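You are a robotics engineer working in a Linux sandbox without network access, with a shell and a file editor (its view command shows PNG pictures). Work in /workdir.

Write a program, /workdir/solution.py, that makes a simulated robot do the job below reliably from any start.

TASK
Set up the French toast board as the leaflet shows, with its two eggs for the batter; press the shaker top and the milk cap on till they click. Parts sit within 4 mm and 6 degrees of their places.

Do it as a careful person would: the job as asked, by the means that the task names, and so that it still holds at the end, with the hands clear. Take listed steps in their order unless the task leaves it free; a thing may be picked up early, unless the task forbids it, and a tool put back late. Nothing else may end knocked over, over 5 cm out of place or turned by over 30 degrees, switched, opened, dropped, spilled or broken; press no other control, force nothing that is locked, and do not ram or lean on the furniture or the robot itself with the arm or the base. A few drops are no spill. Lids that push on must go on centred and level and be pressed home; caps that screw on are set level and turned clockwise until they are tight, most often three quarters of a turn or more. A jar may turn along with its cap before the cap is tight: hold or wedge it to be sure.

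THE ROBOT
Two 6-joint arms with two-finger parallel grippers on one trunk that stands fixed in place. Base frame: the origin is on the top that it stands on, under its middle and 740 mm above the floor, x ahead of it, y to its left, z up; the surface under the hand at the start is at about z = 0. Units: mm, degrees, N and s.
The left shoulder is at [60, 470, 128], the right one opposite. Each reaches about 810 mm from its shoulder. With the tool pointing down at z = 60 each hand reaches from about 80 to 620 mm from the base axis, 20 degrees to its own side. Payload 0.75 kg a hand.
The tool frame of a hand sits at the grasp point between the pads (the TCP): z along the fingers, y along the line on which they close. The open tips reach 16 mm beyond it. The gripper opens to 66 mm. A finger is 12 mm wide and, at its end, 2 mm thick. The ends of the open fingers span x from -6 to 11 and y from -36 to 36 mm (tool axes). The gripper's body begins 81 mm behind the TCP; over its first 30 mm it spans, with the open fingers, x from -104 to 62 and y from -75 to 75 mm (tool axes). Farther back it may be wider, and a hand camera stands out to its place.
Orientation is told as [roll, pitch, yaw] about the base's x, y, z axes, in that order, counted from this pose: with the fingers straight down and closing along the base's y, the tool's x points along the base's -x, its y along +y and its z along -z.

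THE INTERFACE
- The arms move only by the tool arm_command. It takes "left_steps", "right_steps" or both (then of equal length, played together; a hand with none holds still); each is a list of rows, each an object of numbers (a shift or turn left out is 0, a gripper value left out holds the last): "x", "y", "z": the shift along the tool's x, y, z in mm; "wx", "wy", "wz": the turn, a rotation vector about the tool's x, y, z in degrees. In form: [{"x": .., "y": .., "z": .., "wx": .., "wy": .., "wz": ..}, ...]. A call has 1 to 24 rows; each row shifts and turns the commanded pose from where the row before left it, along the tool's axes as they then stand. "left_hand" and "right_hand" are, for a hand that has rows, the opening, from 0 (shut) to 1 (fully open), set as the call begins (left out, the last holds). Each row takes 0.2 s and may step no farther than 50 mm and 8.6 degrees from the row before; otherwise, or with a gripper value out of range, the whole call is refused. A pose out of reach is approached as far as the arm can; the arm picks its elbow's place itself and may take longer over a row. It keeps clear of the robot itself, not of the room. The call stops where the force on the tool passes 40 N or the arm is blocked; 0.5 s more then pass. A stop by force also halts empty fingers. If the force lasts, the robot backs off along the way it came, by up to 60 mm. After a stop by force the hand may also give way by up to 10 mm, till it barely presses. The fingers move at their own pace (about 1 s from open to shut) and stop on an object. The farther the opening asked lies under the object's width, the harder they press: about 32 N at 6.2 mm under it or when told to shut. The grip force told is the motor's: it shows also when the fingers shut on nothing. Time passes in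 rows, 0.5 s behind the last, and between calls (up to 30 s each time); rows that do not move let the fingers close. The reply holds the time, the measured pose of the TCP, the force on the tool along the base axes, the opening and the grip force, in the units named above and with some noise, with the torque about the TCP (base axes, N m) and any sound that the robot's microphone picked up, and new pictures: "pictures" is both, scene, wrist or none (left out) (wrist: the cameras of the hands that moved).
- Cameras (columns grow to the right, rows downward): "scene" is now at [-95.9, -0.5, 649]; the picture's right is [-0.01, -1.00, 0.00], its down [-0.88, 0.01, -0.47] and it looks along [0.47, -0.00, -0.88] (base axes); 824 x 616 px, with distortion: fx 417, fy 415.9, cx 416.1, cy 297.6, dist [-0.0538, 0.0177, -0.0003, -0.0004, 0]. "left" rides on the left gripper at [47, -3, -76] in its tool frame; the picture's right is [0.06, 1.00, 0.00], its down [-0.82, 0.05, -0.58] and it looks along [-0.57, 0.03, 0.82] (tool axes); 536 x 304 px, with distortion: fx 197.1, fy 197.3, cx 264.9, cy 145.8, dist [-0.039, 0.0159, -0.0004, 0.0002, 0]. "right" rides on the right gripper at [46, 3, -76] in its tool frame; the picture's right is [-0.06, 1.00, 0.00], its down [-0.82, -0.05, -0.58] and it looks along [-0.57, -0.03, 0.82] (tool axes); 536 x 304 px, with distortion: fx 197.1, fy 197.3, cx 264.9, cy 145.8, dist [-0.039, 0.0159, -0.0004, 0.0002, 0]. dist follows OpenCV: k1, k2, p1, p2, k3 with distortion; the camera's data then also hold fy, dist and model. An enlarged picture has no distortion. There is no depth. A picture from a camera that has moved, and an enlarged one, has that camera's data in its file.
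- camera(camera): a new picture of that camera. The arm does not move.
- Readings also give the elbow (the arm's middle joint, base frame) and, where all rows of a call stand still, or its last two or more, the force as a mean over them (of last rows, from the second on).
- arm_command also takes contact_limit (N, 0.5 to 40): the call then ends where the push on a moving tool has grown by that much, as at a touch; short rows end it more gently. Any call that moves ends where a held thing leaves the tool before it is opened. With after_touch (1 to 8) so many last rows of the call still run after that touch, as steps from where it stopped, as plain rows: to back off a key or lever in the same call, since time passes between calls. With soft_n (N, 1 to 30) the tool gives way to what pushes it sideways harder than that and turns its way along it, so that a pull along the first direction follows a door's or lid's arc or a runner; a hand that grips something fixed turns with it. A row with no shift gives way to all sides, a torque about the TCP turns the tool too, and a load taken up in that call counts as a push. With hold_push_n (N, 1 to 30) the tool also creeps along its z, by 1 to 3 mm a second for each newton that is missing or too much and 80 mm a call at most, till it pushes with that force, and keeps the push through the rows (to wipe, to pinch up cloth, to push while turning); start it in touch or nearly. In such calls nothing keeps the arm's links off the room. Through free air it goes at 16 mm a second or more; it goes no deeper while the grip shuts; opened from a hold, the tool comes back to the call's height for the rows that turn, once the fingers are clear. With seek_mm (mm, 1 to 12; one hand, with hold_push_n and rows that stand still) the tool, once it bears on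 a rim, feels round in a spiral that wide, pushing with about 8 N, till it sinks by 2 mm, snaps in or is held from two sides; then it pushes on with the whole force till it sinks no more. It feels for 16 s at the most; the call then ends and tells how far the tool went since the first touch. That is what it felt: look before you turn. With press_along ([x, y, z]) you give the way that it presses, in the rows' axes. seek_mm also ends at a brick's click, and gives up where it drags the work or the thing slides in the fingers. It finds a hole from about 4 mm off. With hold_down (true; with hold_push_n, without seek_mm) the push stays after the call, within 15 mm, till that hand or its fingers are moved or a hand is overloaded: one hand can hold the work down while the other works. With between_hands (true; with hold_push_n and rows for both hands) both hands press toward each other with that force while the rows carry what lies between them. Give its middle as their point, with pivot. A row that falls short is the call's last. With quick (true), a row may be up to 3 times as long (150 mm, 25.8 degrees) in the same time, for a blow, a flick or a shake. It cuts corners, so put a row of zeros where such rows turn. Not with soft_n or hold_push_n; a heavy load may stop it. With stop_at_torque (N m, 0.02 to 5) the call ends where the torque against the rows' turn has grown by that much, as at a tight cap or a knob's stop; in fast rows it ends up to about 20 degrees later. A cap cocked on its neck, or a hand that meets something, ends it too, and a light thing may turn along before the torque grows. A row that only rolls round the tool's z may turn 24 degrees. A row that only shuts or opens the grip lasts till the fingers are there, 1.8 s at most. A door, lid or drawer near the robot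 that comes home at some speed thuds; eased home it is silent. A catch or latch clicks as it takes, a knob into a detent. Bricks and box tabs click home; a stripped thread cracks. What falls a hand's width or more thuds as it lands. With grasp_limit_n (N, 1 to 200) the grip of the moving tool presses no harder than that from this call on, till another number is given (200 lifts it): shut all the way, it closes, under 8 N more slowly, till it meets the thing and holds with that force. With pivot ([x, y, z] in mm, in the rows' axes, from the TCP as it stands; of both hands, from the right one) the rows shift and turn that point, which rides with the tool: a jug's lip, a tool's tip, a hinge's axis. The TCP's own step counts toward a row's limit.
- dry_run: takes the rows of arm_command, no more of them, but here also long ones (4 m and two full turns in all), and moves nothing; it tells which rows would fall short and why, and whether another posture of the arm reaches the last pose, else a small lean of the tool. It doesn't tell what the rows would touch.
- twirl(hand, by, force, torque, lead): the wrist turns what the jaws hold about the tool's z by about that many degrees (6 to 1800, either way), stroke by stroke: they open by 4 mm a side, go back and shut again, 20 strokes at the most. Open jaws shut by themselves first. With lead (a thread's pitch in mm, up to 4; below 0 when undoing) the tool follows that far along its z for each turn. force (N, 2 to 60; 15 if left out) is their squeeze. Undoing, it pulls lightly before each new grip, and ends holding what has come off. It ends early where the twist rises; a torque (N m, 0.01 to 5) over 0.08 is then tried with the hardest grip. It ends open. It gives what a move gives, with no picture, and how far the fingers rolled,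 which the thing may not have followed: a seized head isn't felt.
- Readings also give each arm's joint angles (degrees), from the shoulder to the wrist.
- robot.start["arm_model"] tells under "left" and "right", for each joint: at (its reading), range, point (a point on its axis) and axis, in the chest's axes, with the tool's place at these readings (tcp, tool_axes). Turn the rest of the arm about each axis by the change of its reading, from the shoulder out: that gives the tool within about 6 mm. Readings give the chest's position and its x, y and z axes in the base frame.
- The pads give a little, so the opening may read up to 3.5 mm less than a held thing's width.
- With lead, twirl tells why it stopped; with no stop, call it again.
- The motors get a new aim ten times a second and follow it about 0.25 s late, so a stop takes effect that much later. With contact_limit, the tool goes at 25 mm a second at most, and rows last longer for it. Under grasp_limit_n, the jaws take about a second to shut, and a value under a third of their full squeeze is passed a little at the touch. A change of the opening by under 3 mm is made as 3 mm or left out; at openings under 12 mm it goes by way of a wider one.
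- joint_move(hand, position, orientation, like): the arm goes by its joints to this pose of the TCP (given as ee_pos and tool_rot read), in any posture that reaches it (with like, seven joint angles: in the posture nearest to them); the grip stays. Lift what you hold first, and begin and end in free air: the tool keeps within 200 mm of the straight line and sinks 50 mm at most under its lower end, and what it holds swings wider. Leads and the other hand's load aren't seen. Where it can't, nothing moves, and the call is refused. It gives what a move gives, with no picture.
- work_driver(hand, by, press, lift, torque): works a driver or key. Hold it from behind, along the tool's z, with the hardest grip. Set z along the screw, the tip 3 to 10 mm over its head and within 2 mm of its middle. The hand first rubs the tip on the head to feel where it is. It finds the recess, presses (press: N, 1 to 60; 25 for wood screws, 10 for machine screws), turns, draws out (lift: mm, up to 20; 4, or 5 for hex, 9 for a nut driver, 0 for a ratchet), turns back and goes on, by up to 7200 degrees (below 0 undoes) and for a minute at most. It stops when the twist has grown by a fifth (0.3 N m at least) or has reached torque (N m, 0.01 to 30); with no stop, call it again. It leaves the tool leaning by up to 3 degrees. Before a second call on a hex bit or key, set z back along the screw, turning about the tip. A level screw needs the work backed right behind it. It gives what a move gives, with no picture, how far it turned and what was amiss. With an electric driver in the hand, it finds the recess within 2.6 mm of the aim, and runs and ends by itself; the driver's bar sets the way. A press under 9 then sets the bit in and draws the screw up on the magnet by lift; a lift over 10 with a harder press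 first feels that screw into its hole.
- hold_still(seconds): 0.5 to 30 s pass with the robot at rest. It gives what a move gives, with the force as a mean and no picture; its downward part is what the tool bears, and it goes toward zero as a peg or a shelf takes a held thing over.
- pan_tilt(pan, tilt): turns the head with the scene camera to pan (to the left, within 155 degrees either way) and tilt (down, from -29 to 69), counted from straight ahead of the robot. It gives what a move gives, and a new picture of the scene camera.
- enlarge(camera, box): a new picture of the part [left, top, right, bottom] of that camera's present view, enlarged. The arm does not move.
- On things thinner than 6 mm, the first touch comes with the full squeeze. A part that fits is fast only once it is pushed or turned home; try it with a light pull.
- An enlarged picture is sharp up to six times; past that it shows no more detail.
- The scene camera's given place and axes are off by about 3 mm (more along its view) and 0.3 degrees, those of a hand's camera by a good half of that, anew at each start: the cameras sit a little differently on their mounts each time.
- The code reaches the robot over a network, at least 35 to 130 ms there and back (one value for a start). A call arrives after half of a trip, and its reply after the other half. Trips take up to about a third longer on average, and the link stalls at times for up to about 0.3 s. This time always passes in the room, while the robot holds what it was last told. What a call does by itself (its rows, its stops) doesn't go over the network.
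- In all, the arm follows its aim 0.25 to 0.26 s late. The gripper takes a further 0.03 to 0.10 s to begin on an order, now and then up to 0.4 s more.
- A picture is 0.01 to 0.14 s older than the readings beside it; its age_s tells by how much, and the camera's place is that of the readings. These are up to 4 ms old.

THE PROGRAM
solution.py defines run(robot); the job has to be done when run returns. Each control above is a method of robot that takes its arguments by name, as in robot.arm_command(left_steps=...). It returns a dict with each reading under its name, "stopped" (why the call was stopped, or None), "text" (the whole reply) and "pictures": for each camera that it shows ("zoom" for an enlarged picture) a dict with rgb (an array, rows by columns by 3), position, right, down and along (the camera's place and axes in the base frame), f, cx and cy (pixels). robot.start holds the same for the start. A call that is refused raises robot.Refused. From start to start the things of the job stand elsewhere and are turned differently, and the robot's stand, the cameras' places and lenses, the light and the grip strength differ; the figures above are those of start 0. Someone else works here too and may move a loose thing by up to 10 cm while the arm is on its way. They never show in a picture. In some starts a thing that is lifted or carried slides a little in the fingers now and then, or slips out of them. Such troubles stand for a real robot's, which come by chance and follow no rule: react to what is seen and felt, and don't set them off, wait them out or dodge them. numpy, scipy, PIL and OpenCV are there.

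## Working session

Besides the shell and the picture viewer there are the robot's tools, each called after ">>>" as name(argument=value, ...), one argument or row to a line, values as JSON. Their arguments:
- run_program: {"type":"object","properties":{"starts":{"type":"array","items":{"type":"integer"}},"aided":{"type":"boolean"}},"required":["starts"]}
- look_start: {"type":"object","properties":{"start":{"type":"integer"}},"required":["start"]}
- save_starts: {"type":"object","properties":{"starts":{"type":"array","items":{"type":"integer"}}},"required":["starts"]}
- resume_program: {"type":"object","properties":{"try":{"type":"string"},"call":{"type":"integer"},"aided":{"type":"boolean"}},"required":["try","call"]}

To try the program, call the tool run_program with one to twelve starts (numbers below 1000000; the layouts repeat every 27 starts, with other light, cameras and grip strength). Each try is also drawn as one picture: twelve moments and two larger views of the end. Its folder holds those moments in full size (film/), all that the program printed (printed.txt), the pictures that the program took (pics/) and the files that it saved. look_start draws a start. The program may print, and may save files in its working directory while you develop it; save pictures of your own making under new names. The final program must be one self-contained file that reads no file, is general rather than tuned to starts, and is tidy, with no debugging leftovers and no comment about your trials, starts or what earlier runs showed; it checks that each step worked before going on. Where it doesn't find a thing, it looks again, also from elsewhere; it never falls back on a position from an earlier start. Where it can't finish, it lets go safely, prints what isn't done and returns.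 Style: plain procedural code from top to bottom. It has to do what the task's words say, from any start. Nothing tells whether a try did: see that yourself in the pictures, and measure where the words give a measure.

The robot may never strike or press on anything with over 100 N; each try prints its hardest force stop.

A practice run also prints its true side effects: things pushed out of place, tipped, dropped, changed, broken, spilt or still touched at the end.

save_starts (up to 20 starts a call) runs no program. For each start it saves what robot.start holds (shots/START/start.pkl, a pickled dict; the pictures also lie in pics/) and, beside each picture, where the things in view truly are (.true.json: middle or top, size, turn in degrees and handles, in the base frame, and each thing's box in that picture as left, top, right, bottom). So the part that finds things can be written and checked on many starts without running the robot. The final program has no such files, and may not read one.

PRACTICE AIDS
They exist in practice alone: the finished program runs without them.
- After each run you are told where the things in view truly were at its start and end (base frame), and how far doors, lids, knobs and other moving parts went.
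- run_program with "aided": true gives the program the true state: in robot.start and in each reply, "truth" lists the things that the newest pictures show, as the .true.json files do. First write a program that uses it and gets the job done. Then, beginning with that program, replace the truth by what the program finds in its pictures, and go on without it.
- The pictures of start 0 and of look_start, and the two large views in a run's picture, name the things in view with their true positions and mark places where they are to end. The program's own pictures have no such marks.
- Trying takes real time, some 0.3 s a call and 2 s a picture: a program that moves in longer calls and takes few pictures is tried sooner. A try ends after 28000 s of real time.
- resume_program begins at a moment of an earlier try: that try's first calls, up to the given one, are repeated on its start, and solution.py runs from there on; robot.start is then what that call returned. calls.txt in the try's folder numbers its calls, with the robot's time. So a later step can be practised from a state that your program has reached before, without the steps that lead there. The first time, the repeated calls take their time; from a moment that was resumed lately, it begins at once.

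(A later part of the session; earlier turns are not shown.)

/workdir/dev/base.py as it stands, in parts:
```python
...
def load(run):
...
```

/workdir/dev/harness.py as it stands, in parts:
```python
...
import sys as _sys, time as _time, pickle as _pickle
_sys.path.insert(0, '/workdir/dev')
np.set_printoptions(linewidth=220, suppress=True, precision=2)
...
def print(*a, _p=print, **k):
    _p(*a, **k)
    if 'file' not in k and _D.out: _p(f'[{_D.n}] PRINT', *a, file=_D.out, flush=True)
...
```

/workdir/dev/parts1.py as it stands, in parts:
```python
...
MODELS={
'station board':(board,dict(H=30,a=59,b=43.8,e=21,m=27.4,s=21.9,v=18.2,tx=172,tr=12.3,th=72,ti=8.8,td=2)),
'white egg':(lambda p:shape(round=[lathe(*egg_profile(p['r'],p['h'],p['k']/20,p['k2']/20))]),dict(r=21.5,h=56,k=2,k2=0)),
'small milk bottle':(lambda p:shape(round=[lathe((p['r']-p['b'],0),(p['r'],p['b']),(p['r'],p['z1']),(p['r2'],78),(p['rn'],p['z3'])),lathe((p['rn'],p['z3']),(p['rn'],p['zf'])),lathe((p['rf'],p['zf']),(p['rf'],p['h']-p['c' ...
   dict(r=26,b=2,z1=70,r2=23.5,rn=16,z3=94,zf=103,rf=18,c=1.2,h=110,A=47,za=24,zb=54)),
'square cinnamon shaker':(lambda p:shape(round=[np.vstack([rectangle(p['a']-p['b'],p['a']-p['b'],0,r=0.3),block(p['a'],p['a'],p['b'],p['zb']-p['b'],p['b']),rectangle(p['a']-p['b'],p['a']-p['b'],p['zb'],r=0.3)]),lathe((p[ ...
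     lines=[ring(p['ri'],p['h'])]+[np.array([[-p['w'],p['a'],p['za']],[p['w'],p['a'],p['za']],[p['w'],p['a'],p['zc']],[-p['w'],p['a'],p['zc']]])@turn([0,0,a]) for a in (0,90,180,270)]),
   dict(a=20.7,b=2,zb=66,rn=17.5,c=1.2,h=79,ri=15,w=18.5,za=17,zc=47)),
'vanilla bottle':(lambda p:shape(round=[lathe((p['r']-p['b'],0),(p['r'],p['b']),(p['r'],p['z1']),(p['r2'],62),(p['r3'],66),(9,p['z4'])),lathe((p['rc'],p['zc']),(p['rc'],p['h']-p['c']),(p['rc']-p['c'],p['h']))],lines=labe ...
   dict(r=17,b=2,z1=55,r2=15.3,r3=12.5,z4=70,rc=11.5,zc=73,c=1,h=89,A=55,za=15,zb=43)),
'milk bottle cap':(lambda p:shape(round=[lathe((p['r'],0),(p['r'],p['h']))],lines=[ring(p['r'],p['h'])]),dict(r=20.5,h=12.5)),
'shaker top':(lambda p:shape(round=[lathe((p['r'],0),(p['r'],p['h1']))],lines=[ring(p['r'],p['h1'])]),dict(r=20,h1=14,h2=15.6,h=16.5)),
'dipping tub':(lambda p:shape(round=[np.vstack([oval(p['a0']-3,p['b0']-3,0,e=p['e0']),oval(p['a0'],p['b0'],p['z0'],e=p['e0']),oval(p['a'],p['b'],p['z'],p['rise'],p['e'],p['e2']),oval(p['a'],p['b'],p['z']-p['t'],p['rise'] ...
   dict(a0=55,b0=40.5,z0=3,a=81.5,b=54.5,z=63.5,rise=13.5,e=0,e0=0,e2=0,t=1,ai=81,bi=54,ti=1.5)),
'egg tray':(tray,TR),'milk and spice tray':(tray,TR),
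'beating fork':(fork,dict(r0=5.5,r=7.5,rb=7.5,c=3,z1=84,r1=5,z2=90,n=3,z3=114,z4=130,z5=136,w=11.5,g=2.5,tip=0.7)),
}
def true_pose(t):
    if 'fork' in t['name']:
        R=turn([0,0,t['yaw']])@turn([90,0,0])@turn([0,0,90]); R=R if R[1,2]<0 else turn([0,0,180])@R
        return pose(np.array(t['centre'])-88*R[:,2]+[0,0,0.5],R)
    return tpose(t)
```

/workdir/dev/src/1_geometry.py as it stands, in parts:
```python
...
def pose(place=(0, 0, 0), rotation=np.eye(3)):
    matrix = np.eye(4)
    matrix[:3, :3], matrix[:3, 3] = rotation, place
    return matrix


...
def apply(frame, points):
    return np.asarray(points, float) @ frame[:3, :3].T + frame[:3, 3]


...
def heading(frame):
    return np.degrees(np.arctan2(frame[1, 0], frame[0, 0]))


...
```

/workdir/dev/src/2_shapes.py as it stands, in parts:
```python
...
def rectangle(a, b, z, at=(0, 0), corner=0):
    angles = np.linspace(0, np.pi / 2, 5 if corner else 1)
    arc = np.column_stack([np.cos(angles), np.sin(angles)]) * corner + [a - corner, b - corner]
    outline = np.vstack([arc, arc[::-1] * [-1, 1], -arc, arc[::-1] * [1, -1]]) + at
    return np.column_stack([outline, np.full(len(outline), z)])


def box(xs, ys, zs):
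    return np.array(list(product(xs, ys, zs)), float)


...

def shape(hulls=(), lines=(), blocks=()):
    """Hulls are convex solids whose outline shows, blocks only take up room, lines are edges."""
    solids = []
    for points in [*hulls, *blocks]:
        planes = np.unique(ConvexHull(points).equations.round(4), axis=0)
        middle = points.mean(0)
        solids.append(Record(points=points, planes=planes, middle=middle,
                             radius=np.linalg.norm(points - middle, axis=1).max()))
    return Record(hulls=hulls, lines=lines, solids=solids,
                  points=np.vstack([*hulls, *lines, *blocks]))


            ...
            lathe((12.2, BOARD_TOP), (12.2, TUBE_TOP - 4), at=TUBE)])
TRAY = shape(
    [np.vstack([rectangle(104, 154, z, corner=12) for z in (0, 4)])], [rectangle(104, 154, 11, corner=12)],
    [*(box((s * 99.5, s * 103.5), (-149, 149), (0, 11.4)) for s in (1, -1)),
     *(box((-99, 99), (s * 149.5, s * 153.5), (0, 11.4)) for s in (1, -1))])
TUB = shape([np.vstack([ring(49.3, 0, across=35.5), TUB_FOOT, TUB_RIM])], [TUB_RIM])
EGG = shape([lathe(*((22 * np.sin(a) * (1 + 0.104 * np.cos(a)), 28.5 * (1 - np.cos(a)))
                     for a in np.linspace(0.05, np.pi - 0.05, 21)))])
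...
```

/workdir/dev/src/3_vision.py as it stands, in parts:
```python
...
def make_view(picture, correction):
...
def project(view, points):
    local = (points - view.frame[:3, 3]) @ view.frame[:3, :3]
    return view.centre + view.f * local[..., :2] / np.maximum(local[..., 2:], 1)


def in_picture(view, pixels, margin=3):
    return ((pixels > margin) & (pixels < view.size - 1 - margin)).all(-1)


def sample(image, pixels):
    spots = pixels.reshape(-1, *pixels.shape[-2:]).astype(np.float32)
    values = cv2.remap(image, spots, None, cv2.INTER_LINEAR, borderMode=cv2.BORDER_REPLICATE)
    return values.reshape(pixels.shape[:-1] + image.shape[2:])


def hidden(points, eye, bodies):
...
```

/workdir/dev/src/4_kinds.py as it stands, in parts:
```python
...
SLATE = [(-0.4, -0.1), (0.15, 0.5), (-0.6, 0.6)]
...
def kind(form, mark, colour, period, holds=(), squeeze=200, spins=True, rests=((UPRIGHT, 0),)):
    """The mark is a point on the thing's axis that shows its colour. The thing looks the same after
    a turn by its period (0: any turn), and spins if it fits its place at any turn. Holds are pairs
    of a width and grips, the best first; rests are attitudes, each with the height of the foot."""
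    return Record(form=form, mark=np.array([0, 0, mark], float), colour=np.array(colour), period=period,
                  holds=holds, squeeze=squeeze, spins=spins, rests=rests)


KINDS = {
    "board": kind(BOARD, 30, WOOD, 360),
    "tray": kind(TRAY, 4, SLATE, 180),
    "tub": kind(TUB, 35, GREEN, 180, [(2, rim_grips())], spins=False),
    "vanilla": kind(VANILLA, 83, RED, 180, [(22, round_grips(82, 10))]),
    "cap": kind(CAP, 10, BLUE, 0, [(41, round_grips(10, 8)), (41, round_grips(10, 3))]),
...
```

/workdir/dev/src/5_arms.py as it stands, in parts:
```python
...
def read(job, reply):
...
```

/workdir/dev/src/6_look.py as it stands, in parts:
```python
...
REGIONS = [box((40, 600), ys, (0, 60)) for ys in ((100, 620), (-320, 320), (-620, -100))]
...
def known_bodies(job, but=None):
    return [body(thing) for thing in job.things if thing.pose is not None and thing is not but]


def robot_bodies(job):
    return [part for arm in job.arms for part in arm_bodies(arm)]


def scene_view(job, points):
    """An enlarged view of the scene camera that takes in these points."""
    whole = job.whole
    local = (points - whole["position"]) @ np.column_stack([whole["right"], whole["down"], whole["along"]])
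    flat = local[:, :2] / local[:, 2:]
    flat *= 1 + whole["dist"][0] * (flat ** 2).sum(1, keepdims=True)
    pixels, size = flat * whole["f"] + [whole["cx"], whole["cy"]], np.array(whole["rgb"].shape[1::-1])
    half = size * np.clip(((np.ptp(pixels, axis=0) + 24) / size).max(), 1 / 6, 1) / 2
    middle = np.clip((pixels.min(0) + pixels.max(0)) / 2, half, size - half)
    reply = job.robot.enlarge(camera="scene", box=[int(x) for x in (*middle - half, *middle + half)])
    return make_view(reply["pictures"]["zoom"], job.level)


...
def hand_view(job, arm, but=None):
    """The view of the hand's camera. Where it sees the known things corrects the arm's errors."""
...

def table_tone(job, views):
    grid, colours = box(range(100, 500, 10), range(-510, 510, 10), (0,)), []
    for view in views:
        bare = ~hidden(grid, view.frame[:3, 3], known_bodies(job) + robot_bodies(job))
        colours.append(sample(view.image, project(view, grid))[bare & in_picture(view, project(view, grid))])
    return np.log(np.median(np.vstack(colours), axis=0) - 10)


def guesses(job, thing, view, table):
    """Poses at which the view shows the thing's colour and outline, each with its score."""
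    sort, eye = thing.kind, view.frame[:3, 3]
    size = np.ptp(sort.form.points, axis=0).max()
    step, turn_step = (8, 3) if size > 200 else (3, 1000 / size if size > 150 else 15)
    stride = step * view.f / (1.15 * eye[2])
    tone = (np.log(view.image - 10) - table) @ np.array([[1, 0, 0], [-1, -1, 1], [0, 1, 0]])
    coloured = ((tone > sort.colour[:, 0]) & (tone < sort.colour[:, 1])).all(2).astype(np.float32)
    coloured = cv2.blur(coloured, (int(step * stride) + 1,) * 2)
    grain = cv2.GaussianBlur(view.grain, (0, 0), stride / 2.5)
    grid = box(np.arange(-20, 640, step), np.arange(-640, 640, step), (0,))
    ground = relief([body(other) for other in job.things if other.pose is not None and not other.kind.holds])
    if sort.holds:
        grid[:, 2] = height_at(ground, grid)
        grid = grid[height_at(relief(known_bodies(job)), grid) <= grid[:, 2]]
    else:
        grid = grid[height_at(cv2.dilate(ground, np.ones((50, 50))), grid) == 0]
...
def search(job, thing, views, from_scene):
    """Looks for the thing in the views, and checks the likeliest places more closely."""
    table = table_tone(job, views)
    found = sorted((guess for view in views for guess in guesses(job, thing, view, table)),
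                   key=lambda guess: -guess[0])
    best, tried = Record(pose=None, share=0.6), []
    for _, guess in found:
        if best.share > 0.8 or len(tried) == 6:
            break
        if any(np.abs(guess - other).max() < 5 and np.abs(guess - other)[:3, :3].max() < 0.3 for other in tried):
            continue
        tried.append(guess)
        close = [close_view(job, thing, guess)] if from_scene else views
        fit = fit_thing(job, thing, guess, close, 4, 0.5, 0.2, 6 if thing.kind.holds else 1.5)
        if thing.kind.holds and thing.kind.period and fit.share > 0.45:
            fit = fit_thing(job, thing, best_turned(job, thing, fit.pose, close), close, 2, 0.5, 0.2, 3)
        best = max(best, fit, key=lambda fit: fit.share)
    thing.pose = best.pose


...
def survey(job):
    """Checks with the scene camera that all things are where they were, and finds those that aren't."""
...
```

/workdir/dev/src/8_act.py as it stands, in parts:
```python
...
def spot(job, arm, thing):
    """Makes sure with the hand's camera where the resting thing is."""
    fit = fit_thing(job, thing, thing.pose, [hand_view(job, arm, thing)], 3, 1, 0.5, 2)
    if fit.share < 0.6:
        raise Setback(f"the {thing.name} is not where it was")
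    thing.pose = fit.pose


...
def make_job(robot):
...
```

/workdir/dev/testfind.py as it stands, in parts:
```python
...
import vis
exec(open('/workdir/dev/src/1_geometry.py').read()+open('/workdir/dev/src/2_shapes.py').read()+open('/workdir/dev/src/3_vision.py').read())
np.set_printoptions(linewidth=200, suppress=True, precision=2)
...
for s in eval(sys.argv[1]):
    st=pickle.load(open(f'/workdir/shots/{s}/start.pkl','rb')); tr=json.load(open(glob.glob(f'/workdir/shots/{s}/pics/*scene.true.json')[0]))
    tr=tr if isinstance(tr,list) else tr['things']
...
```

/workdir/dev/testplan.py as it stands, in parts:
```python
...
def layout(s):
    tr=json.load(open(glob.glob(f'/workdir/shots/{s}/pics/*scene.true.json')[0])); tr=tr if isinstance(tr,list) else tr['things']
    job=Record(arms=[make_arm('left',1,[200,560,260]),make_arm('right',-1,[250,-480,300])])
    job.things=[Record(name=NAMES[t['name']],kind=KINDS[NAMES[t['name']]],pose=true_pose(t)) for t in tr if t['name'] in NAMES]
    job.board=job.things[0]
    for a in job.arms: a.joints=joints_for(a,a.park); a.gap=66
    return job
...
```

```bash
cd /workdir/runs/015_start9; grep -v "    go " debug.txt | cut -c1-200 | sed -n '1,30p;44,85p'
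```

```text
[7]   fit search board 1 share 0.98 n 892 d [-0.3 -3.1 -0.7  0.1  0.1 -1.5] [347.6 -11.1  -0.7] yaw -94.5 tilt 0.1 | e-t [ 5.7 -1.1 -0.7] yaw -94.0 tilt 0 z 0.0
[8]   fit level_by_board board 1 share 0.98 n 891 d [ 0.5 -0.2 -0.7  0.  -0.1  0. ] [348.2 -11.2  -1.5] yaw -94.4 tilt 0.1 | e-t [ 6.2 -1.3 -1.5] yaw -94.0 tilt 0 z 0.0
[9]   fit search tray 1 share 0.53 n 534 d [ 3.5  2.6 -0.3 -0.3 -0.1  0.6] [383.5 338.6  -0.3] yaw 84.6 tilt 0.3 | e-t [ 4.5 -1.4 -2.3] yaw -95.0 tilt 0 z 0.0
[10]   fit search tray 1 share 0.31 n 600 d [ 3.1  2.5 -0.  -0.   0.   2.4] [ 311.1 -397.5   -0. ] yaw 179.4 tilt 0.0 | e-t [-47.8 -52.5  -0. ] yaw -90.0 tilt 0 z 0.0
[11]   fit search tray 1 share 0.25 n 586 d [13.   0.4  0.1  0.   0.  -1.2] [329.  392.4   0.1] yaw -1.2 tilt 0.0 | e-t [-50.   52.4  -1.9] yaw -95.0 tilt 0 z 0.0
[12]   fit search tray 1 share 0.33 n 517 d [-0.5  0.9 -0.3 -0.3  0.   0.7] [315.5 344.9  -0.3] yaw 84.7 tilt 0.3 | e-t [-63.5   4.9  -2.3] yaw -95.0 tilt 0 z 0.0
[13]   fit search tray 1 share 0.34 n 588 d [-11.5  -5.1  -0.1   0.   -0.   -2.9] [ 312.5 -397.1   -0.1] yaw 0.1 tilt 0.0 | e-t [-46.5 -52.1  -0.1] yaw -90.0 tilt 0 z 0.0
[14]   fit search tray 1 share 0.48 n 455 d [-3.5  0.7 -0.  -0.  -0.   2.3] [ 312.5 -295.3   -0. ] yaw 179.3 tilt 0.0 | e-t [-46.5  49.7  -0. ] yaw -90.0 tilt 0 z 0.0
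[15]   fit search tray 1 share 0.51 n 534 d [ 3.5  2.6 -0.3 -0.3 -0.1  0.6] [383.5 338.6  -0.3] yaw 84.6 tilt 0.3 | e-t [ 4.5 -1.4 -2.3] yaw -95.0 tilt 0 z 0.0
[16]   fit search tray 1 share 0.30 n 601 d [ 3.2  2.5  0.  -0.   0.   2.4] [ 311.2 -397.5    0. ] yaw 179.4 tilt 0.0 | e-t [-47.8 -52.5   0. ] yaw -90.0 tilt 0 z 0.0
[17]   fit search tray 1 share 0.25 n 585 d [13.   0.1  0.1 -0.   0.  -1.1] [329.  392.1   0.1] yaw -1.1 tilt 0.0 | e-t [-50.   52.1  -1.9] yaw -95.0 tilt 0 z 0.0
[18]   fit search tray 1 share 0.33 n 521 d [-0.1  0.9 -0.3 -0.3  0.   0.7] [315.9 344.9  -0.3] yaw 84.7 tilt 0.3 | e-t [-63.1   4.9  -2.3] yaw -95.0 tilt 0 z 0.0
[19]   fit search tray 1 share 0.35 n 589 d [-12.7  -5.5  -0.1   0.   -0.   -3.5] [ 311.3 -397.5   -0.1] yaw -0.5 tilt 0.1 | e-t [-47.7 -52.5  -0.1] yaw -90.0 tilt 0 z 0.0
[20]   fit search tray 1 share 0.47 n 454 d [-3.5  0.7 -0.  -0.  -0.   2.3] [ 312.5 -295.3   -0. ] yaw 179.3 tilt 0.0 | e-t [-46.5  49.7  -0. ] yaw -90.0 tilt 0 z 0.0
[21]   fit search tub 1 share 0.79 n 532 d [-2.   0.4  0.1  0.   0.  -0.7] [476.  332.4   0.1] yaw 84.4 tilt 0.0 | e-t [10.   0.4 -3.4] yaw -95.0 tilt 0 z 4.0
[21]   fit search tub 1 share 0.78 n 532 d [-0.1 -0.   0.1  0.   0.   0. ] [475.9 332.4   0.2] yaw 84.5 tilt 0.1 | e-t [ 9.9  0.4 -3.3] yaw -95.0 tilt 0 z 4.0
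[22]   fit search tub 1 share 0.68 n 549 d [ 1.1 -1.5  0.1 -0.1  0.1 -3.4] [ 455.1 -350.6    0.1] yaw 87.8 tilt 0.1 | e-t [ 8.1 -5.5 -3.4] yaw -90.0 tilt 0 z 4.0
[22]   fit search tub 1 share 0.69 n 550 d [-0.1  0.   0.1 -0.1  0.1 -0.1] [ 454.9 -350.6    0.2] yaw 87.8 tilt 0.2 | e-t [ 8.  -5.5 -3.3] yaw -90.0 tilt 0 z 4.0
[23]   fit search tub 1 share 0.67 n 548 d [ 1.3 10.4 -0.  -0.1  0.1  8.7] [ 455.3 -350.7   -0. ] yaw 87.8 tilt 0.1 | e-t [ 8.4 -5.6 -3.5] yaw -90.0 tilt 0 z 4.0
[23]   fit search tub 1 share 0.66 n 548 d [-0.1  0.   0.1 -0.1  0.1 -0. ] [ 455.1 -350.7    0. ] yaw 87.7 tilt 0.3 | e-t [ 8.3 -5.6 -3.5] yaw -90.0 tilt 0 z 4.0
[24]   fit search tub 1 share 0.25 n 435 d [ 2.8 -1.9  0.1  0.  -0.  -3.9] [624.8   0.2   0.1] yaw 26.5 tilt 0.0 | e-t [ 158.8 -331.9   -3.4] yaw -95.0 tilt 0 z 4.0
[25]   fit search tub 1 share 0.24 n 478 d [-4.3  0.2 -0.1 -0.  -0.   2.5] [578.7  -0.8  -0.1] yaw 130.2 tilt 0.0 | e-t [ 112.7 -332.8   -3.6] yaw -95.0 tilt 0 z 4.0
[26]   fit search tub 1 share 0.25 n 488 d [-2.  -2.5 -0.   0.   0.   3.7] [ 599.  -120.5   -0. ] yaw 76.7 tilt 0.0 | e-t [152.  224.5  -3.5] yaw -90.0 tilt 0 z 4.0
[27]   fit search tub 1 share 0.67 n 549 d [ 1.1 -1.5  0.1 -0.1  0.1 -3.4] [ 455.1 -350.6    0.1] yaw 87.8 tilt 0.1 | e-t [ 8.1 -5.5 -3.4] yaw -90.0 tilt 0 z 4.0
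[27]   fit search tub 1 share 0.69 n 550 d [-0.1 -0.   0.1 -0.1  0.1 -0.1] [ 454.9 -350.6    0.2] yaw 87.8 tilt 0.2 | e-t [ 8.  -5.5 -3.3] yaw -90.0 tilt 0 z 4.0
[28]   fit search tub 1 share 0.66 n 548 d [ 1.2 10.5  0.  -0.1  0.1  8.7] [ 455.2 -350.6    0. ] yaw 87.8 tilt 0.1 | e-t [ 8.2 -5.5 -3.5] yaw -90.0 tilt 0 z 4.0
[28]   fit search tub 1 share 0.66 n 548 d [-0.  -0.1  0.  -0.1  0.1 -0.1] [ 455.1 -350.7    0.1] yaw 87.7 tilt 0.3 | e-t [ 8.2 -5.6 -3.4] yaw -90.0 tilt 0 z 4.0
[29]   fit search tub 1 share 0.22 n 478 d [-4.2  0.3 -0.  -0.  -0.1  2.6] [578.9  -0.8  -0. ] yaw 130.4 tilt 0.1 | e-t [ 112.8 -332.7   -3.5] yaw -95.0 tilt 0 z 4.0
[30]   fit search tub 1 share 0.24 n 435 d [ 2.2 -1.8  0.   0.   0.  -4.6] [624.2   0.2   0. ] yaw 25.8 tilt 0.0 | e-t [ 158.2 -331.8   -3.5] yaw -95.0 tilt 0 z 4.0
[31]   fit search tub 1 share 0.28 n 487 d [-1.3 -1.8 -0.   0.   0.   1.7] [ 599.7 -119.8   -0. ] yaw 74.7 tilt 0.0 | e-t [152.7 225.2  -3.5] yaw -90.0 tilt 0 z 4.0
[42]   fit search shaker 1 share 0.22 n 367 d [ -3.9   2.9  -0.1   0.    0.  -10.8] [564.   70.9  -0.1] yaw 4.2 tilt 0.0 | e-t [235.1 420.9  -4.6] yaw -90.0 tilt 0 z 4.0
[43]   fit search milk 1 share 0.75 n 343 d [-0.4  0.1  0.1  0.1  0.1 -1.5] [ 336.5 -279.8    0.1] yaw 73.5 tilt 0.1 | e-t [ 7.6 -3.9 -3.9] yaw -90.0 tilt 0 z 4.0
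[43]   fit search milk 1 share 0.76 n 343 d [-0.   0.   0.1  0.   0.1 -0. ] [ 336.4 -279.7    0.3] yaw 73.5 tilt 0.2 | e-t [ 7.5 -3.8 -3.7] yaw -90.0 tilt 0 z 4.0
[44]   fit search milk 1 share 0.20 n 290 d [-0.4 -0.1  0.   0.   0.   4.4] [ 576.6 -100.     0. ] yaw 154.4 tilt 0.0 | e-t [247.6 175.9  -4. ] yaw -90.0 tilt 0 z 4.0
[45]   fit search milk 1 share 0.20 n 347 d [-6.4 -6.9 -0.1  0.   0.  -0.4] [303.6 259.1  -0.1] yaw 104.6 tilt 0.1 | e-t [-25.4 535.1  -4.1] yaw -90.0 tilt 0 z 4.0
[46]   fit search milk 1 share 0.20 n 293 d [-1.9  2.7 -0.   0.   0.   0.7] [ 572.1 -169.3   -0. ] yaw 15.7 tilt 0.0 | e-t [243.1 106.7  -4. ] yaw -90.0 tilt 0 z 4.0
[47]   fit search milk 1 share 0.28 n 295 d [-1.  -1.1 -0.   0.  -0.   1. ] [573.  117.9  -0. ] yaw 31.0 tilt 0.0 | e-t [244.  393.9  -4. ] yaw -90.0 tilt 0 z 4.0
[48]   fit search milk 1 share 0.20 n 286 d [ 2.3 -0.2  0.   0.  -0.   0.5] [603.3 -10.2   0. ] yaw 15.5 tilt 0.0 | e-t [274.3 265.8  -4. ] yaw -90.0 tilt 0 z 4.0
[49]   fit search egg 1 share 0.66 n 102 d [-1.7 -0.6  0.   0.   0.   0.5] [359.3 298.4   0. ] yaw 0.5 tilt 0.0 | e-t [ 9.3  0.4 -4. ] yaw -95.0 tilt 0 z 4.0
[50]   fit search egg 1 share 0.63 n 104 d [-2.3 -0.5  0.   0.   0.   0.2] [367.7 388.5   0. ] yaw 0.2 tilt 0.0 | e-t [ 9.7  1.5 -4. ] yaw -95.0 tilt 0 z 4.0
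[51]   fit search egg 1 share 0.39 n 109 d [ 3.6 -2.7  0.   0.  -0.   0. ] [ 250.6 -261.7    0. ] yaw 0.0 tilt 0.0 | e-t [ -99.4 -559.7   -4. ] yaw -95.0 tilt 0 z 4.0
[52]   fit search egg 1 share 0.18 n 67 d [ -6.  -14.8   0.1   0.    0.   -0. ] [ 379.  -411.8    0.1] yaw -0.0 tilt 0.0 | e-t [  29.  -709.8   -3.9] yaw -95.0 tilt 0 z 4.0
[53]   fit search egg 1 share 0.23 n 112 d [-0.8  0.3 -0.   0.  -0.   0.2] [234.2 260.3  -0. ] yaw 0.2 tilt 0.0 | e-t [-115.8  -37.7   -4. ] yaw -95.0 tilt 0 z 4.0
[54]   fit search egg 1 share 0.23 n 104 d [10.2  4.3  0.1  0.  -0.  -0. ] [359.2 381.3   0.1] yaw -0.0 tilt 0.0 | e-t [ 1.2 -5.7 -3.9] yaw -95.0 tilt 0 z 4.0
[55]   fit search egg 1 share 0.64 n 104 d [-2.3 -0.5  0.   0.   0.   0.3] [367.7 388.5   0. ] yaw 0.3 tilt 0.0 | e-t [ 9.7  1.5 -4. ] yaw -95.0 tilt 0 z 4.0
[56]   fit search egg 1 share 0.39 n 109 d [ 3.4 -2.6  0.  -0.  -0.  -0.1] [ 250.4 -261.6    0. ] yaw -0.1 tilt 0.0 | e-t [ -99.6 -559.6   -4. ] yaw -95.0 tilt 0 z 4.0
[57]   fit search egg 1 share 0.27 n 111 d [-1.   0.9 -0.   0.   0.  -0.6] [240.  263.9  -0. ] yaw -0.6 tilt 0.0 | e-t [-110.   -34.1   -4. ] yaw -95.0 tilt 0 z 4.0
[58]   fit search egg 1 share 0.29 n 66 d [ -6.6 -14.5   0.1  -0.    0.   -0. ] [ 378.4 -411.5    0.1] yaw -0.0 tilt 0.0 | e-t [  28.4 -709.5   -3.9] yaw -95.0 tilt 0 z 4.0
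[59]   fit search egg 1 share 0.24 n 112 d [-0.8  0.4 -0.   0.  -0.   0. ] [234.2 260.4  -0. ] yaw 0.0 tilt 0.0 | e-t [-115.8  -37.6   -4. ] yaw -95.0 tilt 0 z 4.0
[60]   fit search egg 1 share 0.26 n 94 d [-1.2  1.1 -0.   0.   0.  -0.1] [473.8 246.1  -0. ] yaw -0.1 tilt 0.0 | e-t [123.8 -51.9  -4. ] yaw -95.0 tilt 0 z 4.0
[61]   fit search fork 1 share 0.43 n 451 d [-2.6  2.  -0.  -0.   0.  -1.3] [ 202.1 -431.     7.3] yaw -172.4 tilt 90.0 | e-t [ -72.3 -692.   -10.7] yaw 175.0 tilt 90 z 9.0
[62]   fit search fork 1 share 0.13 n 373 d [  5.8  -0.9   0.    0.   -0.  -10.4] [274.  344.6   7.3] yaw 69.8 tilt 90.0 | e-t [ 22.   80.6 -10.7] yaw 175.0 tilt 90 z 9.0
[63]   fit search fork 1 share 0.48 n 442 d [-4.7 -2.6 -0.   0.   0.   2.4] [ 203.7 -243.6    7.3] yaw 130.2 tilt 90.0 | e-t [ -72.1 -680.6  -10.7] yaw 175.0 tilt 90 z 9.0
[63]   fit search fork 1 share 0.50 n 432 d [ 1.8 -0.5  0.1 -0.  -0.   1.5] [ 204.3 -244.1    7.3] yaw 1.0 tilt 90.0 | e-t [ -69.2 -681.1  -10.6] yaw 175.0 tilt 90 z 9.0
[64]   fit search fork 1 share 0.53 n 416 d [ 0.3 -1.7 -0.   0.   0.  -2.2] [296.3 441.1   7.3] yaw 119.9 tilt 90.0 | e-t [ 13.5   4.5 -10.7] yaw 175.0 tilt 90 z 9.0
[64]   fit search fork 1 share 0.87 n 415 d [ 0.1  0.3 -0.   0.   0.   0.1] [296.3 441.5   7.3] yaw -5.2 tilt 90.0 | e-t [ 13.6   4.8 -10.7] yaw 175.0 tilt 90 z 9.0
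[65]   fit search top 1 share 0.85 n 182 d [ 0.2 -0.1  0.1 -0.  -0.  -0.2] [ 259.2 -265.1    0.1] yaw -0.2 tilt 0.1 | e-t [ 6.2 -3.1 -3.7] yaw -129.0 tilt 0 z 4.0
[65] SURVEY
[68]   cal left share 0.88 n 397 d [-2.6  3.4 -1.5  1.3 -0.9  0.9] off [-0.5  0.  -0.2  1.6 -0.5 -1.4]
[72]   cal left share 0.86 n 415 d [-3.  -3.8  0.3 -0.4 -0.7 -0.1] off [-0.9 -0.3  0.2  2.4 -0.3 -1.9]
[76]   cal left share 0.90 n 385 d [-0.4  1.2 -0.7  0.2 -0.1  0.1] off [-0.8 -0.3  0.1  2.6 -0.2 -1.9]
[80]   cal right share 0.91 n 335 d [-5.5  2.6 -3.  -0.1 -0.1  1. ] off [-0.6 -0.2 -0.3  0.1  0.4  0.3]
[84]   cal right share 0.85 n 348 d [-1.   0.1  1.4  0.2  0.3  0.1] off [-0.5 -0.  -0.3 -0.1  0.1  0.4]
[88]   cal right share 0.90 n 439 d [ 0.6  0.5 -0.  -0.2 -0.  -0.2] off [-0.3 -0.1 -0.2 -0.1 -0.1  0.6]
[92]   cal left share 0.58 n 222 d [-0.2 -1.2  0.3 -0.2  0.  -0. ] off [-0.7 -0.3  0.1  2.4 -0.2 -1.8]
[95]   cal left share 0.76 n 336 d [-0.1 -0.2  0.  -0.  -0.   0.1] off [-0.7 -0.2  0.   2.4 -0.2 -1.9]
[95]   fit search tray 1 share 0.60 n 113 d [ 1.8 -0.5 -0.1 -0.  -0.   0.5] [429.8 335.5  -0.1] yaw 84.5 tilt 0.0 | e-t [50.8 -4.5 -2.1] yaw -95.0 tilt 0 z 0.0
[95]   fit search tray 1 share 0.39 n 130 d [ 1.2 -0.4  0.   0.   0.   0.3] [437.2 311.6   0. ] yaw 72.3 tilt 0.0 | e-t [ 58.2 -28.4  -2. ] yaw -95.0 tilt 0 z 0.0
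[95]   fit search tray 1 share 0.24 n 111 d [ 3.8 -0.1  0.1  0.   0.  -0.2] [639.8  47.9   0.1] yaw -0.2 tilt 0.0 | e-t [ 260.8 -292.1   -1.9] yaw -95.0 tilt 0 z 0.0
[95]   fit search tray 1 share 0.22 n 50 d [ 0.4 -0.2  0.   0.  -0.  -0.1] [ 620.4 -112.2    0. ] yaw 29.9 tilt 0.0 | e-t [261.4 232.8   0. ] yaw -90.0 tilt 0 z 0.0
[98]   cal left share 0.89 n 569 d [ 0.3 -0.4  0.1  0.  -0.1  0. ] off [-0.7 -0.3  0.   2.5 -0.2 -1.9]
[98]   fit search tray 1 share 0.04 n 46 d [ 0.  0. -0.  0.  0.  0.] [-20.  16.  -0.] yaw 135.0 tilt 0.0 | e-t [-399. -324.   -2.] yaw -95.0 tilt 0 z 0.0
```

```bash
cd /workdir/dev; python - <<'E'
def sub(f,a,b,n=1):
    s=open(f).read(); assert a in s,(f,a); open(f,'w').write(s.replace(a,b,n))
f='src/2_shapes.py'
s=open(f).read()
a=s.index('TRAY = shape('); b=s.index('TUB = shape(')
s=s[:a]+'''TRAY = shape(
    [np.vstack([rectangle(104.3, 154.3, z, corner=12) for z in (0.5, 11)])], hollow=True,
    blocks=[box((-100, 100), (-150, 150), (0, 4)),
            *(box((s * 99.5, s * 103.5), (-148, 148), (0, 11.4)) for s in (1, -1)),
            *(box((-98, 98), (s * 149.5, s * 153.5), (0, 11.4)) for s in (1, -1))])
'''+s[b:]
s=s.replace('def shape(hulls=(), lines=(), blocks=()):','def shape(hulls=(), lines=(), blocks=(), hollow=False):').replace('for points in [*hulls, *blocks]:','for points in blocks if hollow else [*hulls, *blocks]:')
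open(f,'w').write(s)
sub('src/6_look.py','coloured = cv2.blur(coloured, (int(step * stride) + 1,) * 2)','coloured = cv2.blur(coloured, (int((3 if sort.holds else 20) * stride) + 1,) * 2)')
sub('src/6_look.py','fit = fit_thing(job, thing, guess, close, 4, 0.5, 0.2, 6 if thing.kind.holds else 1.5)','''lift, spin = (1.5, 6) if thing.kind.holds else (0.3, 1.5)
        fit = fit_thing(job, thing, guess, close, 4, lift, 0.2, spin)''')
sub('src/8_act.py','[hand_view(job, arm, thing)], 3, 1, 0.5, 2)','[hand_view(job, arm, thing)], 3, 2.5, 0.5, 2)')
E
cat > testsurvey.py <<'E'
import sys,pickle,json,glob,time,os
sys.path.insert(0,'/workdir/dev')
from parts1 import true_pose
exec(''.join(open(f).read() for f in sorted(glob.glob('/workdir/dev/src/[1-8]_*.py'))))
np.set_printoptions(linewidth=200, suppress=True, precision=1)
NAMES={'station board':'board','egg tray':'tray','milk and spice tray':'tray','dipping tub':'tub','vanilla bottle':'vanilla','milk bottle cap':'cap','square cinnamon shaker':'shaker','small milk bottle':'milk','white egg':'egg','beating fork':'fork','shaker top':'top'}
class Fake:
    def __init__(s,p): s.p=p; s.n=0
    def enlarge(s,camera,box):
        p=s.p; s.n+=1; k=min(824/(box[2]-box[0]),1.6); K=np.array([[p['f'],0,p['cx']],[0,p['fy'],p['cy']],[0,0,1]])
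        K2=np.array([[p['f']*k,0,(p['cx']-box[0])*k],[0,p['f']*k,(p['cy']-box[1])*k],[0,0,1]])
        m=cv2.initUndistortRectifyMap(K,np.array(p['dist']),None,K2,(int((box[2]-box[0])*k),int((box[3]-box[1])*k)),cv2.CV_32FC1)
        return {'pictures':{'zoom':dict(p,rgb=cv2.remap(p['rgb'],*m,cv2.INTER_CUBIC),f=K2[0,0],cx=K2[0,2],cy=K2[1,2])}}
_ft=fit_thing; last={}
def fit_thing(job,thing,*a):
    r=_ft(job,thing,*a); last.setdefault(id(thing),[]).append(r); return r
for s in eval(sys.argv[1]):
    st=pickle.load(open(f'/workdir/shots/{s}/start.pkl','rb')); tr=json.load(open(glob.glob(f'/workdir/shots/{s}/pics/*scene.true.json')[0]))['things']
    job=make_job(Fake(st['pictures']['scene'])); job.whole=st['pictures']['scene']; read(job,st); t0=time.time(); last.clear()
    if len(sys.argv)>2: job.things=job.things[:int(sys.argv[2])]
    survey(job); line=[]
    for t in job.things:
        Ts=[apply(true_pose(x),t.kind.mark) for x in tr if NAMES.get(x['name'])==t.name]
        wrong=max([r.share for r in last.get(id(t),[]) if min([np.linalg.norm(apply(r.pose,t.kind.mark)-T) for T in Ts]+[999])>25]+[0])
        if t.pose is None: line.append(f"{t.name[:3]}:NONE({max([r.share for r in last.get(id(t),[])]+[0]):.2f})"); continue
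        e=min(np.linalg.norm(apply(t.pose,t.kind.mark)-T) for T in Ts) if Ts else 999
        line.append((f"{t.name[:3]}:{max(r.share for r in last[id(t)]):.2f}"+(f"/{wrong:.2f}" if wrong else '')).replace('0.','.')+(f'!!{e:.0f}' if e>12 else ''))
    print(s,*line,job.robot.n,round(time.time()-t0),flush=True)
E
(python testsurvey.py "range(0,27,2)" > /tmp/a.txt 2>&1 &  python testsurvey.py "range(1,27,2)" > /tmp/b.txt 2>&1; wait); cat /tmp/a.txt /tmp/b.txt | sort -n
```

```text
Still running in the background as job /tmp/bash_jobs.1000/1ddcbc99994d (pid 3338).
```

```bash
cat /tmp/a.txt /tmp/b.txt | sort -n; nproc; uptime
```

```text
0 boa:.94 tra:.82 tra:.79/.48 tub:.92 tub:.81 van:.87 cap:.96 sha:.86 mil:.85 egg:NONE(0.00) egg:NONE(0.00) for:.88!!12 top:.96 34 46
1 boa:.94 tra:NONE(0.00) tra:NONE(0.00) tub:.86/.46!!15 tub:.76/.46 van:.76/.44 cap:.97 sha:.96 mil:.77/.43 egg:NONE(0.00) egg:NONE(0.00) for:.66/.66!!665 top:.85 47 45
2 boa:.95 tra:.82 tra:.78/.40 tub:.84 tub:.89/.33 van:.89 cap:.95 sha:.91 mil:.86 egg:1.00 egg:NONE(0.58) for:.62/.62!!52 top:.98 33 50
3 boa:.88 tra:.78/.57 tra:.73/.55 tub:.81 tub:.71/.44 van:.85 cap:.98 sha:.84 mil:.84 egg:NONE(0.00) egg:NONE(0.00) for:.65/.65!!124 top:.94 47 47
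4 boa:.92 tra:.82 tra:.66/.66!!436 tub:.82/.37 tub:.82/.40 van:.74 cap:.98 sha:.88 mil:.84 egg:.62/.62!!698 egg:NONE(0.47) for:.90/.90!!246 top:NONE(0.57) 50 52
5 boa:.96 tra:.77/.44 tra:.69/.44 tub:.88 tub:.84/.46 van:.84 cap:.96 sha:.93 mil:.82 egg:NONE(0.00) egg:NONE(0.00) for:NONE(0.43) top:.91 48 49
6 boa:.94 tra:.76/.60 tra:.61/.51 tub:.81/.33 tub:.74/.33 van:.79 cap:.96 sha:.90 mil:.84 egg:NONE(0.00) egg:NONE(0.00) for:NONE(0.50) top:.96 53 49
7 boa:.91/.34 tra:.80/.49 tra:.72/.50 tub:.81 tub:.72/.33 van:.74 cap:.95 sha:.87 mil:.80/.37 egg:NONE(0.00) egg:NONE(0.00) for:.76/.76!!114 top:.98 57 47
8 boa:.95 tra:.76/.36 tra:.70/.45 tub:.92 tub:NONE(0.56) van:.84 cap:.94 sha:.89 mil:.82 egg:NONE(0.00) egg:NONE(0.00) for:.87 top:.95 43 40
9 boa:.96 tra:.82 tra:.73/.58 tub:.83 tub:.81 van:.73 cap:.98 sha:.93 mil:.81 egg:NONE(0.60) egg:NONE(0.60) for:.66/.66!!117 top:.93 38 45
10 boa:.93 tra:.83 tra:.76/.49 tub:.85 tub:.88 van:.83 cap:.98 sha:.89 mil:.81 egg:NONE(0.00) egg:NONE(0.00) for:.78/.78!!54 top:.89 38 51
11 boa:.88/.38 tra:.77/.50 tra:.75/.50 tub:.82 tub:.69/.43 van:.68 cap:.98 sha:.81 mil:.72/.41 egg:NONE(0.00) egg:NONE(0.00) for:NONE(0.56) top:.87 57 48
12 boa:.94/.27 tra:.81/.60 tra:.69/.39!!14 tub:.79/.39 tub:.78/.39 van:.88 cap:.97 sha:.90 mil:.87 egg:1.00 egg:.84 for:.85/.56!!16 top:.95 46 53
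13 boa:.95 tra:.84 tra:.75/.54 tub:.84 tub:.84/.65 van:.84 cap:.97 sha:.89 mil:.86 egg:NONE(0.00) egg:NONE(0.00) for:NONE(0.61) top:.96 44 52
14 boa:.95 tra:.86 tra:.72/.56 tub:.85 tub:.82 van:.86 cap:.96 sha:.86 mil:.84 egg:NONE(0.00) egg:NONE(0.00) for:.73/.73!!108 top:.89 37 49
15 boa:.96 tra:.91 tra:.80/.56 tub:.80/.44 tub:.76/.44 van:.87 cap:1.00 sha:.92 mil:.86 egg:NONE(0.53) egg:NONE(0.53) for:NONE(0.57) top:.95 47 45
16 boa:.94 tra:.80/.68 tra:.70/.52 tub:.83 tub:.73/.48 van:.86 cap:.98 sha:.92 mil:.79/.56 egg:NONE(0.00) egg:NONE(0.00) for:.90/.90!!163 top:.93 48 49
17 boa:.87 tra:.83 tra:.75/.50 tub:.84 tub:.73/.39 van:.71 cap:1.00 sha:.87 mil:.79/.43 egg:NONE(0.00) egg:NONE(0.00) for:NONE(0.49) top:.93 47 50
18 boa:.93 tra:.82 tra:.73/.51 tub:.82 tub:.80 van:.84 cap:.98 sha:.94 mil:.84/.45 egg:NONE(0.00) egg:NONE(0.00) for:.86/.19 top:.98 42 49
19 boa:.97 tra:.79/.58 tra:.71/.37 tub:.87 tub:.75/.39 van:.87 cap:.98 sha:.85 mil:.81/.38 egg:NONE(0.00) egg:NONE(0.00) for:.90/.90!!163 top:.92 49 43
20 boa:.94 tra:.80/.67 tra:.67/.67!!67 tub:.80/.54 tub:NONE(0.54) van:.86 cap:.98 sha:.90 mil:.85 egg:NONE(0.00) egg:NONE(0.00) for:.75/.75!!690 top:.90 54 48
21 boa:.92 tra:.78/.54 tra:NONE(0.58) tub:.78/.45 tub:.77/.45 van:.83 cap:.96 sha:.87 mil:.84 egg:NONE(0.39) egg:NONE(0.39) for:NONE(0.52) top:.94 52 48
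22 boa:.94 tra:.85 tra:.74/.53 tub:.83 tub:.83 van:.92 cap:.96 sha:.91 mil:.87/.44 egg:NONE(0.00) egg:NONE(0.00) for:.65/.65!!114 top:.93 43 46
23 boa:.95 tra:.90 tra:.76/.63 tub:.84 tub:.88 van:.85 cap:.95 sha:.87 mil:.81/.41 egg:NONE(0.00) egg:NONE(0.00) for:.61/.61!!165 top:.97 42 41
2
 01:22:46 up  2:16,  0 users,  load average: 3.52, 3.10, 1.90
```

```bash
cd /workdir/dev; rm -f a.png; cat > /tmp/t.py <<'E'
import sys; sys.argv=['x','[]']
exec(open('/workdir/dev/testsurvey.py').read())
ims=[]
for s in (1,4,20,21):
    st=pickle.load(open(f'/workdir/shots/{s}/start.pkl','rb'))
    job=make_job(Fake(st['pictures']['scene'])); job.whole=st['pictures']['scene']; read(job,st)
    views=[scene_view(job,r) for r in REGIONS]; table=table_tone(job,views)
    v=make_view(job.whole,np.eye(4))
    tone=(np.log(v.image-10)-table)@np.array([[1,0,0],[-1,-1,1],[0,1,0]]); c=np.array(SLATE)
    m=((tone>c[:,0])&(tone<c[:,1])).all(2)
    im=job.whole['rgb'].copy(); im[m]=im[m]//2+np.array([100,0,100],np.uint8)
    ims.append(im[120:400,60:780]); print(s,np.exp(table))
cv2.imwrite('/workdir/dev/a.png',np.vstack([np.hstack(ims[:2]),np.hstack(ims[2:])])[...,::-1])
E
python /tmp/t.py
```

```text
1 [190.8 168.4 127.3]
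4 [192.5 147.4 100.9]
20 [193.8 151.  105.9]
21 [198.3 165.7 126.4]
```

View /workdir/dev/a.png

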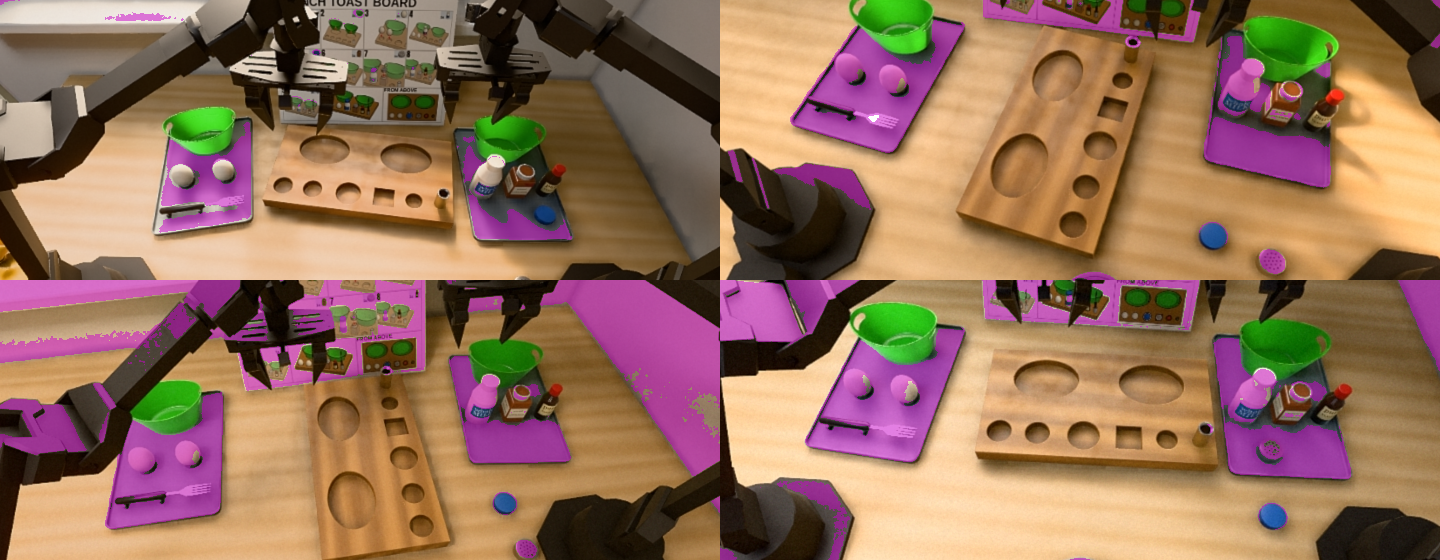

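```bash
cd /workdir/dev; cat > /tmp/t.py <<'E'
import sys; sys.argv=['x','[]']
exec(open('/workdir/dev/testsurvey.py').read())
for s in (1,4,20,21):
    st=pickle.load(open(f'/workdir/shots/{s}/start.pkl','rb')); tr=json.load(open(glob.glob(f'/workdir/shots/{s}/pics/*scene.true.json')[0]))['things']
    job=make_job(Fake(st['pictures']['scene'])); job.whole=st['pictures']['scene']; read(job,st)
    T=job.things[1]; job.things=job.things[:1]; survey(job)
    views=[scene_view(job,r) for r in REGIONS]; table=table_tone(job,views)
    print(s,np.exp(table),job.level[:3,3],[(x['centre'][:2],x['yaw']) for x in tr if 'tray' in x['name']])
    for v in views:
        t=time.time(); g=sorted(guesses(job,T,v,table),key=lambda g:-g[0]); print('  ',[(round(float(a),2),b[:2,3].tolist(),round(heading(b))) for a,b in [(a,b.round(2)) for a,b in g[:4]]],round(time.time()-t,1))
E
python /tmp/t.py
```

```text
1 [187.3 174.9 138.7] [0.  0.  0.6] [([365.0, -345.0], -90.0), ([380.0, 350.0], -79.0)]
   [] 0.0
   [] 0.0
   [] 0.0
4 [198.5 158.7 112.7] [-0.   0.   1.8] [([416.0, -264.0], -96.0), ([368.0, 452.0], -98.0)]
   [(0.54, [364.0, 456.0], 84), (0.37, [316.0, 456.0], 84), (0.22, [636.0, 112.0], 177)] 0.6
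   [(0.45, [412.0, -264.0], 84), (0.39, [364.0, 456.0], 81), (0.29, [636.0, 104.0], 177), (0.28, [356.0, -328.0], 174)] 0.8
   [(0.45, [412.0, -264.0], 84), (0.21, [604.0, 48.0], 15), (0.2, [268.0, -184.0], 168), (0.2, [-20.0, 56.0], 0)] 0.6
20 [203.8 163.5 122.2] [-0.   0.   1.3] [([406.0, -419.0], -98.0), ([385.0, 301.0], -89.0)]
   [(0.49, [388.0, 296.0], 87), (0.29, [332.0, 352.0], 6), (0.28, [292.0, 296.0], 90), (0.18, [316.0, 352.0], 9)] 0.5
   [(0.47, [388.0, 296.0], 87), (0.47, [340.0, 352.0], 0), (0.4, [412.0, -424.0], 84), (0.28, [316.0, 352.0], 12)] 0.7
   [(0.4, [412.0, -424.0], 81), (0.23, [268.0, -368.0], 3), (0.18, [412.0, -304.0], 99), (0.13, [308.0, -312.0], 96)] 0.4
21 [190.8 173.7 140.4] [-0.  -0.  -0.3] [([365.0, -345.0], -90.0), ([366.0, 374.0], -96.0)]
   [(0.58, [372.0, 376.0], 84), (0.38, [316.0, 384.0], 84), (0.16, [340.0, 272.0], 72), (0.11, [308.0, 312.0], 171)] 0.5
   [(0.51, [372.0, 376.0], 84), (0.46, [364.0, -344.0], 90), (0.32, [316.0, 384.0], 84), (0.26, [316.0, -320.0], 177)] 0.5
   [(0.45, [364.0, -344.0], 90), (0.28, [316.0, -392.0], 0), (0.23, [316.0, -288.0], 177), (0.19, [324.0, -288.0], 0)] 0.3
```

```bash
cd /workdir/dev; python - <<'E'
def sub(f,a,b,n=1):
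    s=open(f).read(); assert a in s,(f,a); open(f,'w').write(s.replace(a,b,n))
sub('src/6_look.py','''    grid, colours = box(range(100, 500, 10), range(-510, 510, 10), (0,)), []
    for view in views:
        bare = ~hidden(grid, view.frame[:3, 3], known_bodies(job) + robot_bodies(job))
        colours.append(sample(view.image, project(view, grid))[bare & in_picture(view, project(view, grid))])
    return np.log(np.median(np.vstack(colours), axis=0) - 10)
''','''    grid = box(range(80, 520, 10), range(-560, 560, 10), (0,))
    colours = np.vstack([sample(view.image, project(view, grid))[in_picture(view, project(view, grid))]
                         for view in views])
    reddest = colours[:, 0] > np.percentile(colours[:, 0], 60)
    return np.log(np.median(colours[reddest], axis=0) - 10)
''')
sub('src/6_look.py','def table_tone(job, views):','def table_tone(views):')
sub('src/6_look.py','table = table_tone(job, views)','table = table_tone(views)')
E
cat > /tmp/t.py <<'E'
import sys; sys.argv=['x','[]']
exec(open('/workdir/dev/testsurvey.py').read())
np.set_printoptions(precision=2)
D={}; M=np.array([[1, 0, 0], [-1, -1, 1], [0, 1, 0]])
for s in range(40):
    st=pickle.load(open(f'/workdir/shots/{s}/start.pkl','rb')); tr=json.load(open(glob.glob(f'/workdir/shots/{s}/pics/*scene.true.json')[0]))['things']
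    job=make_job(Fake(st['pictures']['scene'])); job.whole=st['pictures']['scene']; read(job,st)
    views=[scene_view(job,r) for r in REGIONS]; table=table_tone(views)
    job.things=[Record(name=NAMES[t['name']],kind=KINDS[NAMES[t['name']]],pose=true_pose(t)) for t in tr if t['name'] in NAMES]
    for t in job.things:
        P=apply(t.pose,t.kind.mark[None]+(box((-60,-30,0,30,60),(-120,-80,-40,0,40,80,120),(0,)) if t.name=='tray' else box((-40,-20,0,20,40),(-30,-10,10),(0,)) if t.name=='board' else box((-2,0,2),(-2,0,2),(-2,0,2))))
        P=P[~hidden(P,views[0].frame[:3,3],known_bodies(job,t)+robot_bodies(job))]
        v=views[0 if t.pose[1,3]>200 else 2 if t.pose[1,3]<-200 else 1]
        if len(P)>5: D.setdefault(t.name,[]).append(np.median((np.log(sample(v.image,project(v,P))-10)-table)@M,0))
    D.setdefault('TABLE',[]).append(table@M)
    g=box(range(80,200,20),range(-200,200,20),(0,)); D.setdefault('bare',[]).append(np.median((np.log(sample(views[1].image,project(views[1],g))-10)-table)@M,0))
for k,a in D.items():
    a=np.array(a); print(k,len(a),*[np.percentile(a[:,i],[0,8,50,92,100]) for i in range(3)])
E
python /tmp/t.py
```

```text
board 40 [0.01 0.02 0.06 0.13 0.17] [-0.43 -0.25 -0.03  0.03  0.06] [-0.4  -0.37 -0.16 -0.01  0.06]
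tub 75 [-1.95 -1.79 -1.53 -0.69 -0.53] [-1.82 -1.69 -1.4  -0.4  -0.16] [-0.7  -0.62 -0.3   0.04  0.13]
egg 78 [-0.21 -0.16 -0.12 -0.09 -0.06] [0.06 0.11 0.18 0.25 0.29] [-0.29 -0.15  0.06  0.2   0.34]
milk 40 [-0.17 -0.16 -0.12 -0.08 -0.06] [0.07 0.11 0.19 0.24 0.28] [-0.41 -0.3  -0.03  0.24  0.42]
shaker 40 [-0.13  0.01  0.37  0.41  0.44] [-0.66 -0.61 -0.41  0.12  0.21] [-1.35 -1.13 -0.94 -0.4  -0.15]
vanilla 40 [0.6  1.11 1.22 1.28 1.33] [-0.5  -0.37 -0.21 -0.11 -0.06] [-2.02 -1.81 -1.49 -1.32 -1.04]
fork 39 [-0.25 -0.2  -0.16 -0.07  0.02] [0.02 0.18 0.26 0.34 0.38] [-1.83 -1.59 -1.07 -0.49 -0.28]
cap 40 [-1.24 -1.2  -1.03 -0.89 -0.79] [0.72 0.76 0.83 0.89 0.93] [-1.08 -0.77 -0.63 -0.52 -0.38]
top 40 [-0.22 -0.17 -0.12 -0.09 -0.04] [0.09 0.14 0.2  0.27 0.29] [-0.92 -0.82 -0.63 -0.36 -0.3 ]
tray 80 [-0.39 -0.31 -0.25 -0.2  -0.18] [0.17 0.23 0.29 0.36 0.4 ] [-0.83 -0.7  -0.41 -0.2  -0.14]
TABLE 40 [0.11 0.13 0.19 0.24 0.26] [-0.41 -0.36 -0.29 -0.22 -0.2 ] [4.95 5.05 5.21 5.34 5.38]
bare 40 [-0.04 -0.01  0.01  0.09  0.13] [-0.17 -0.13 -0.02  0.02  0.09] [-0.29 -0.17 -0.01  0.08  0.12]
```

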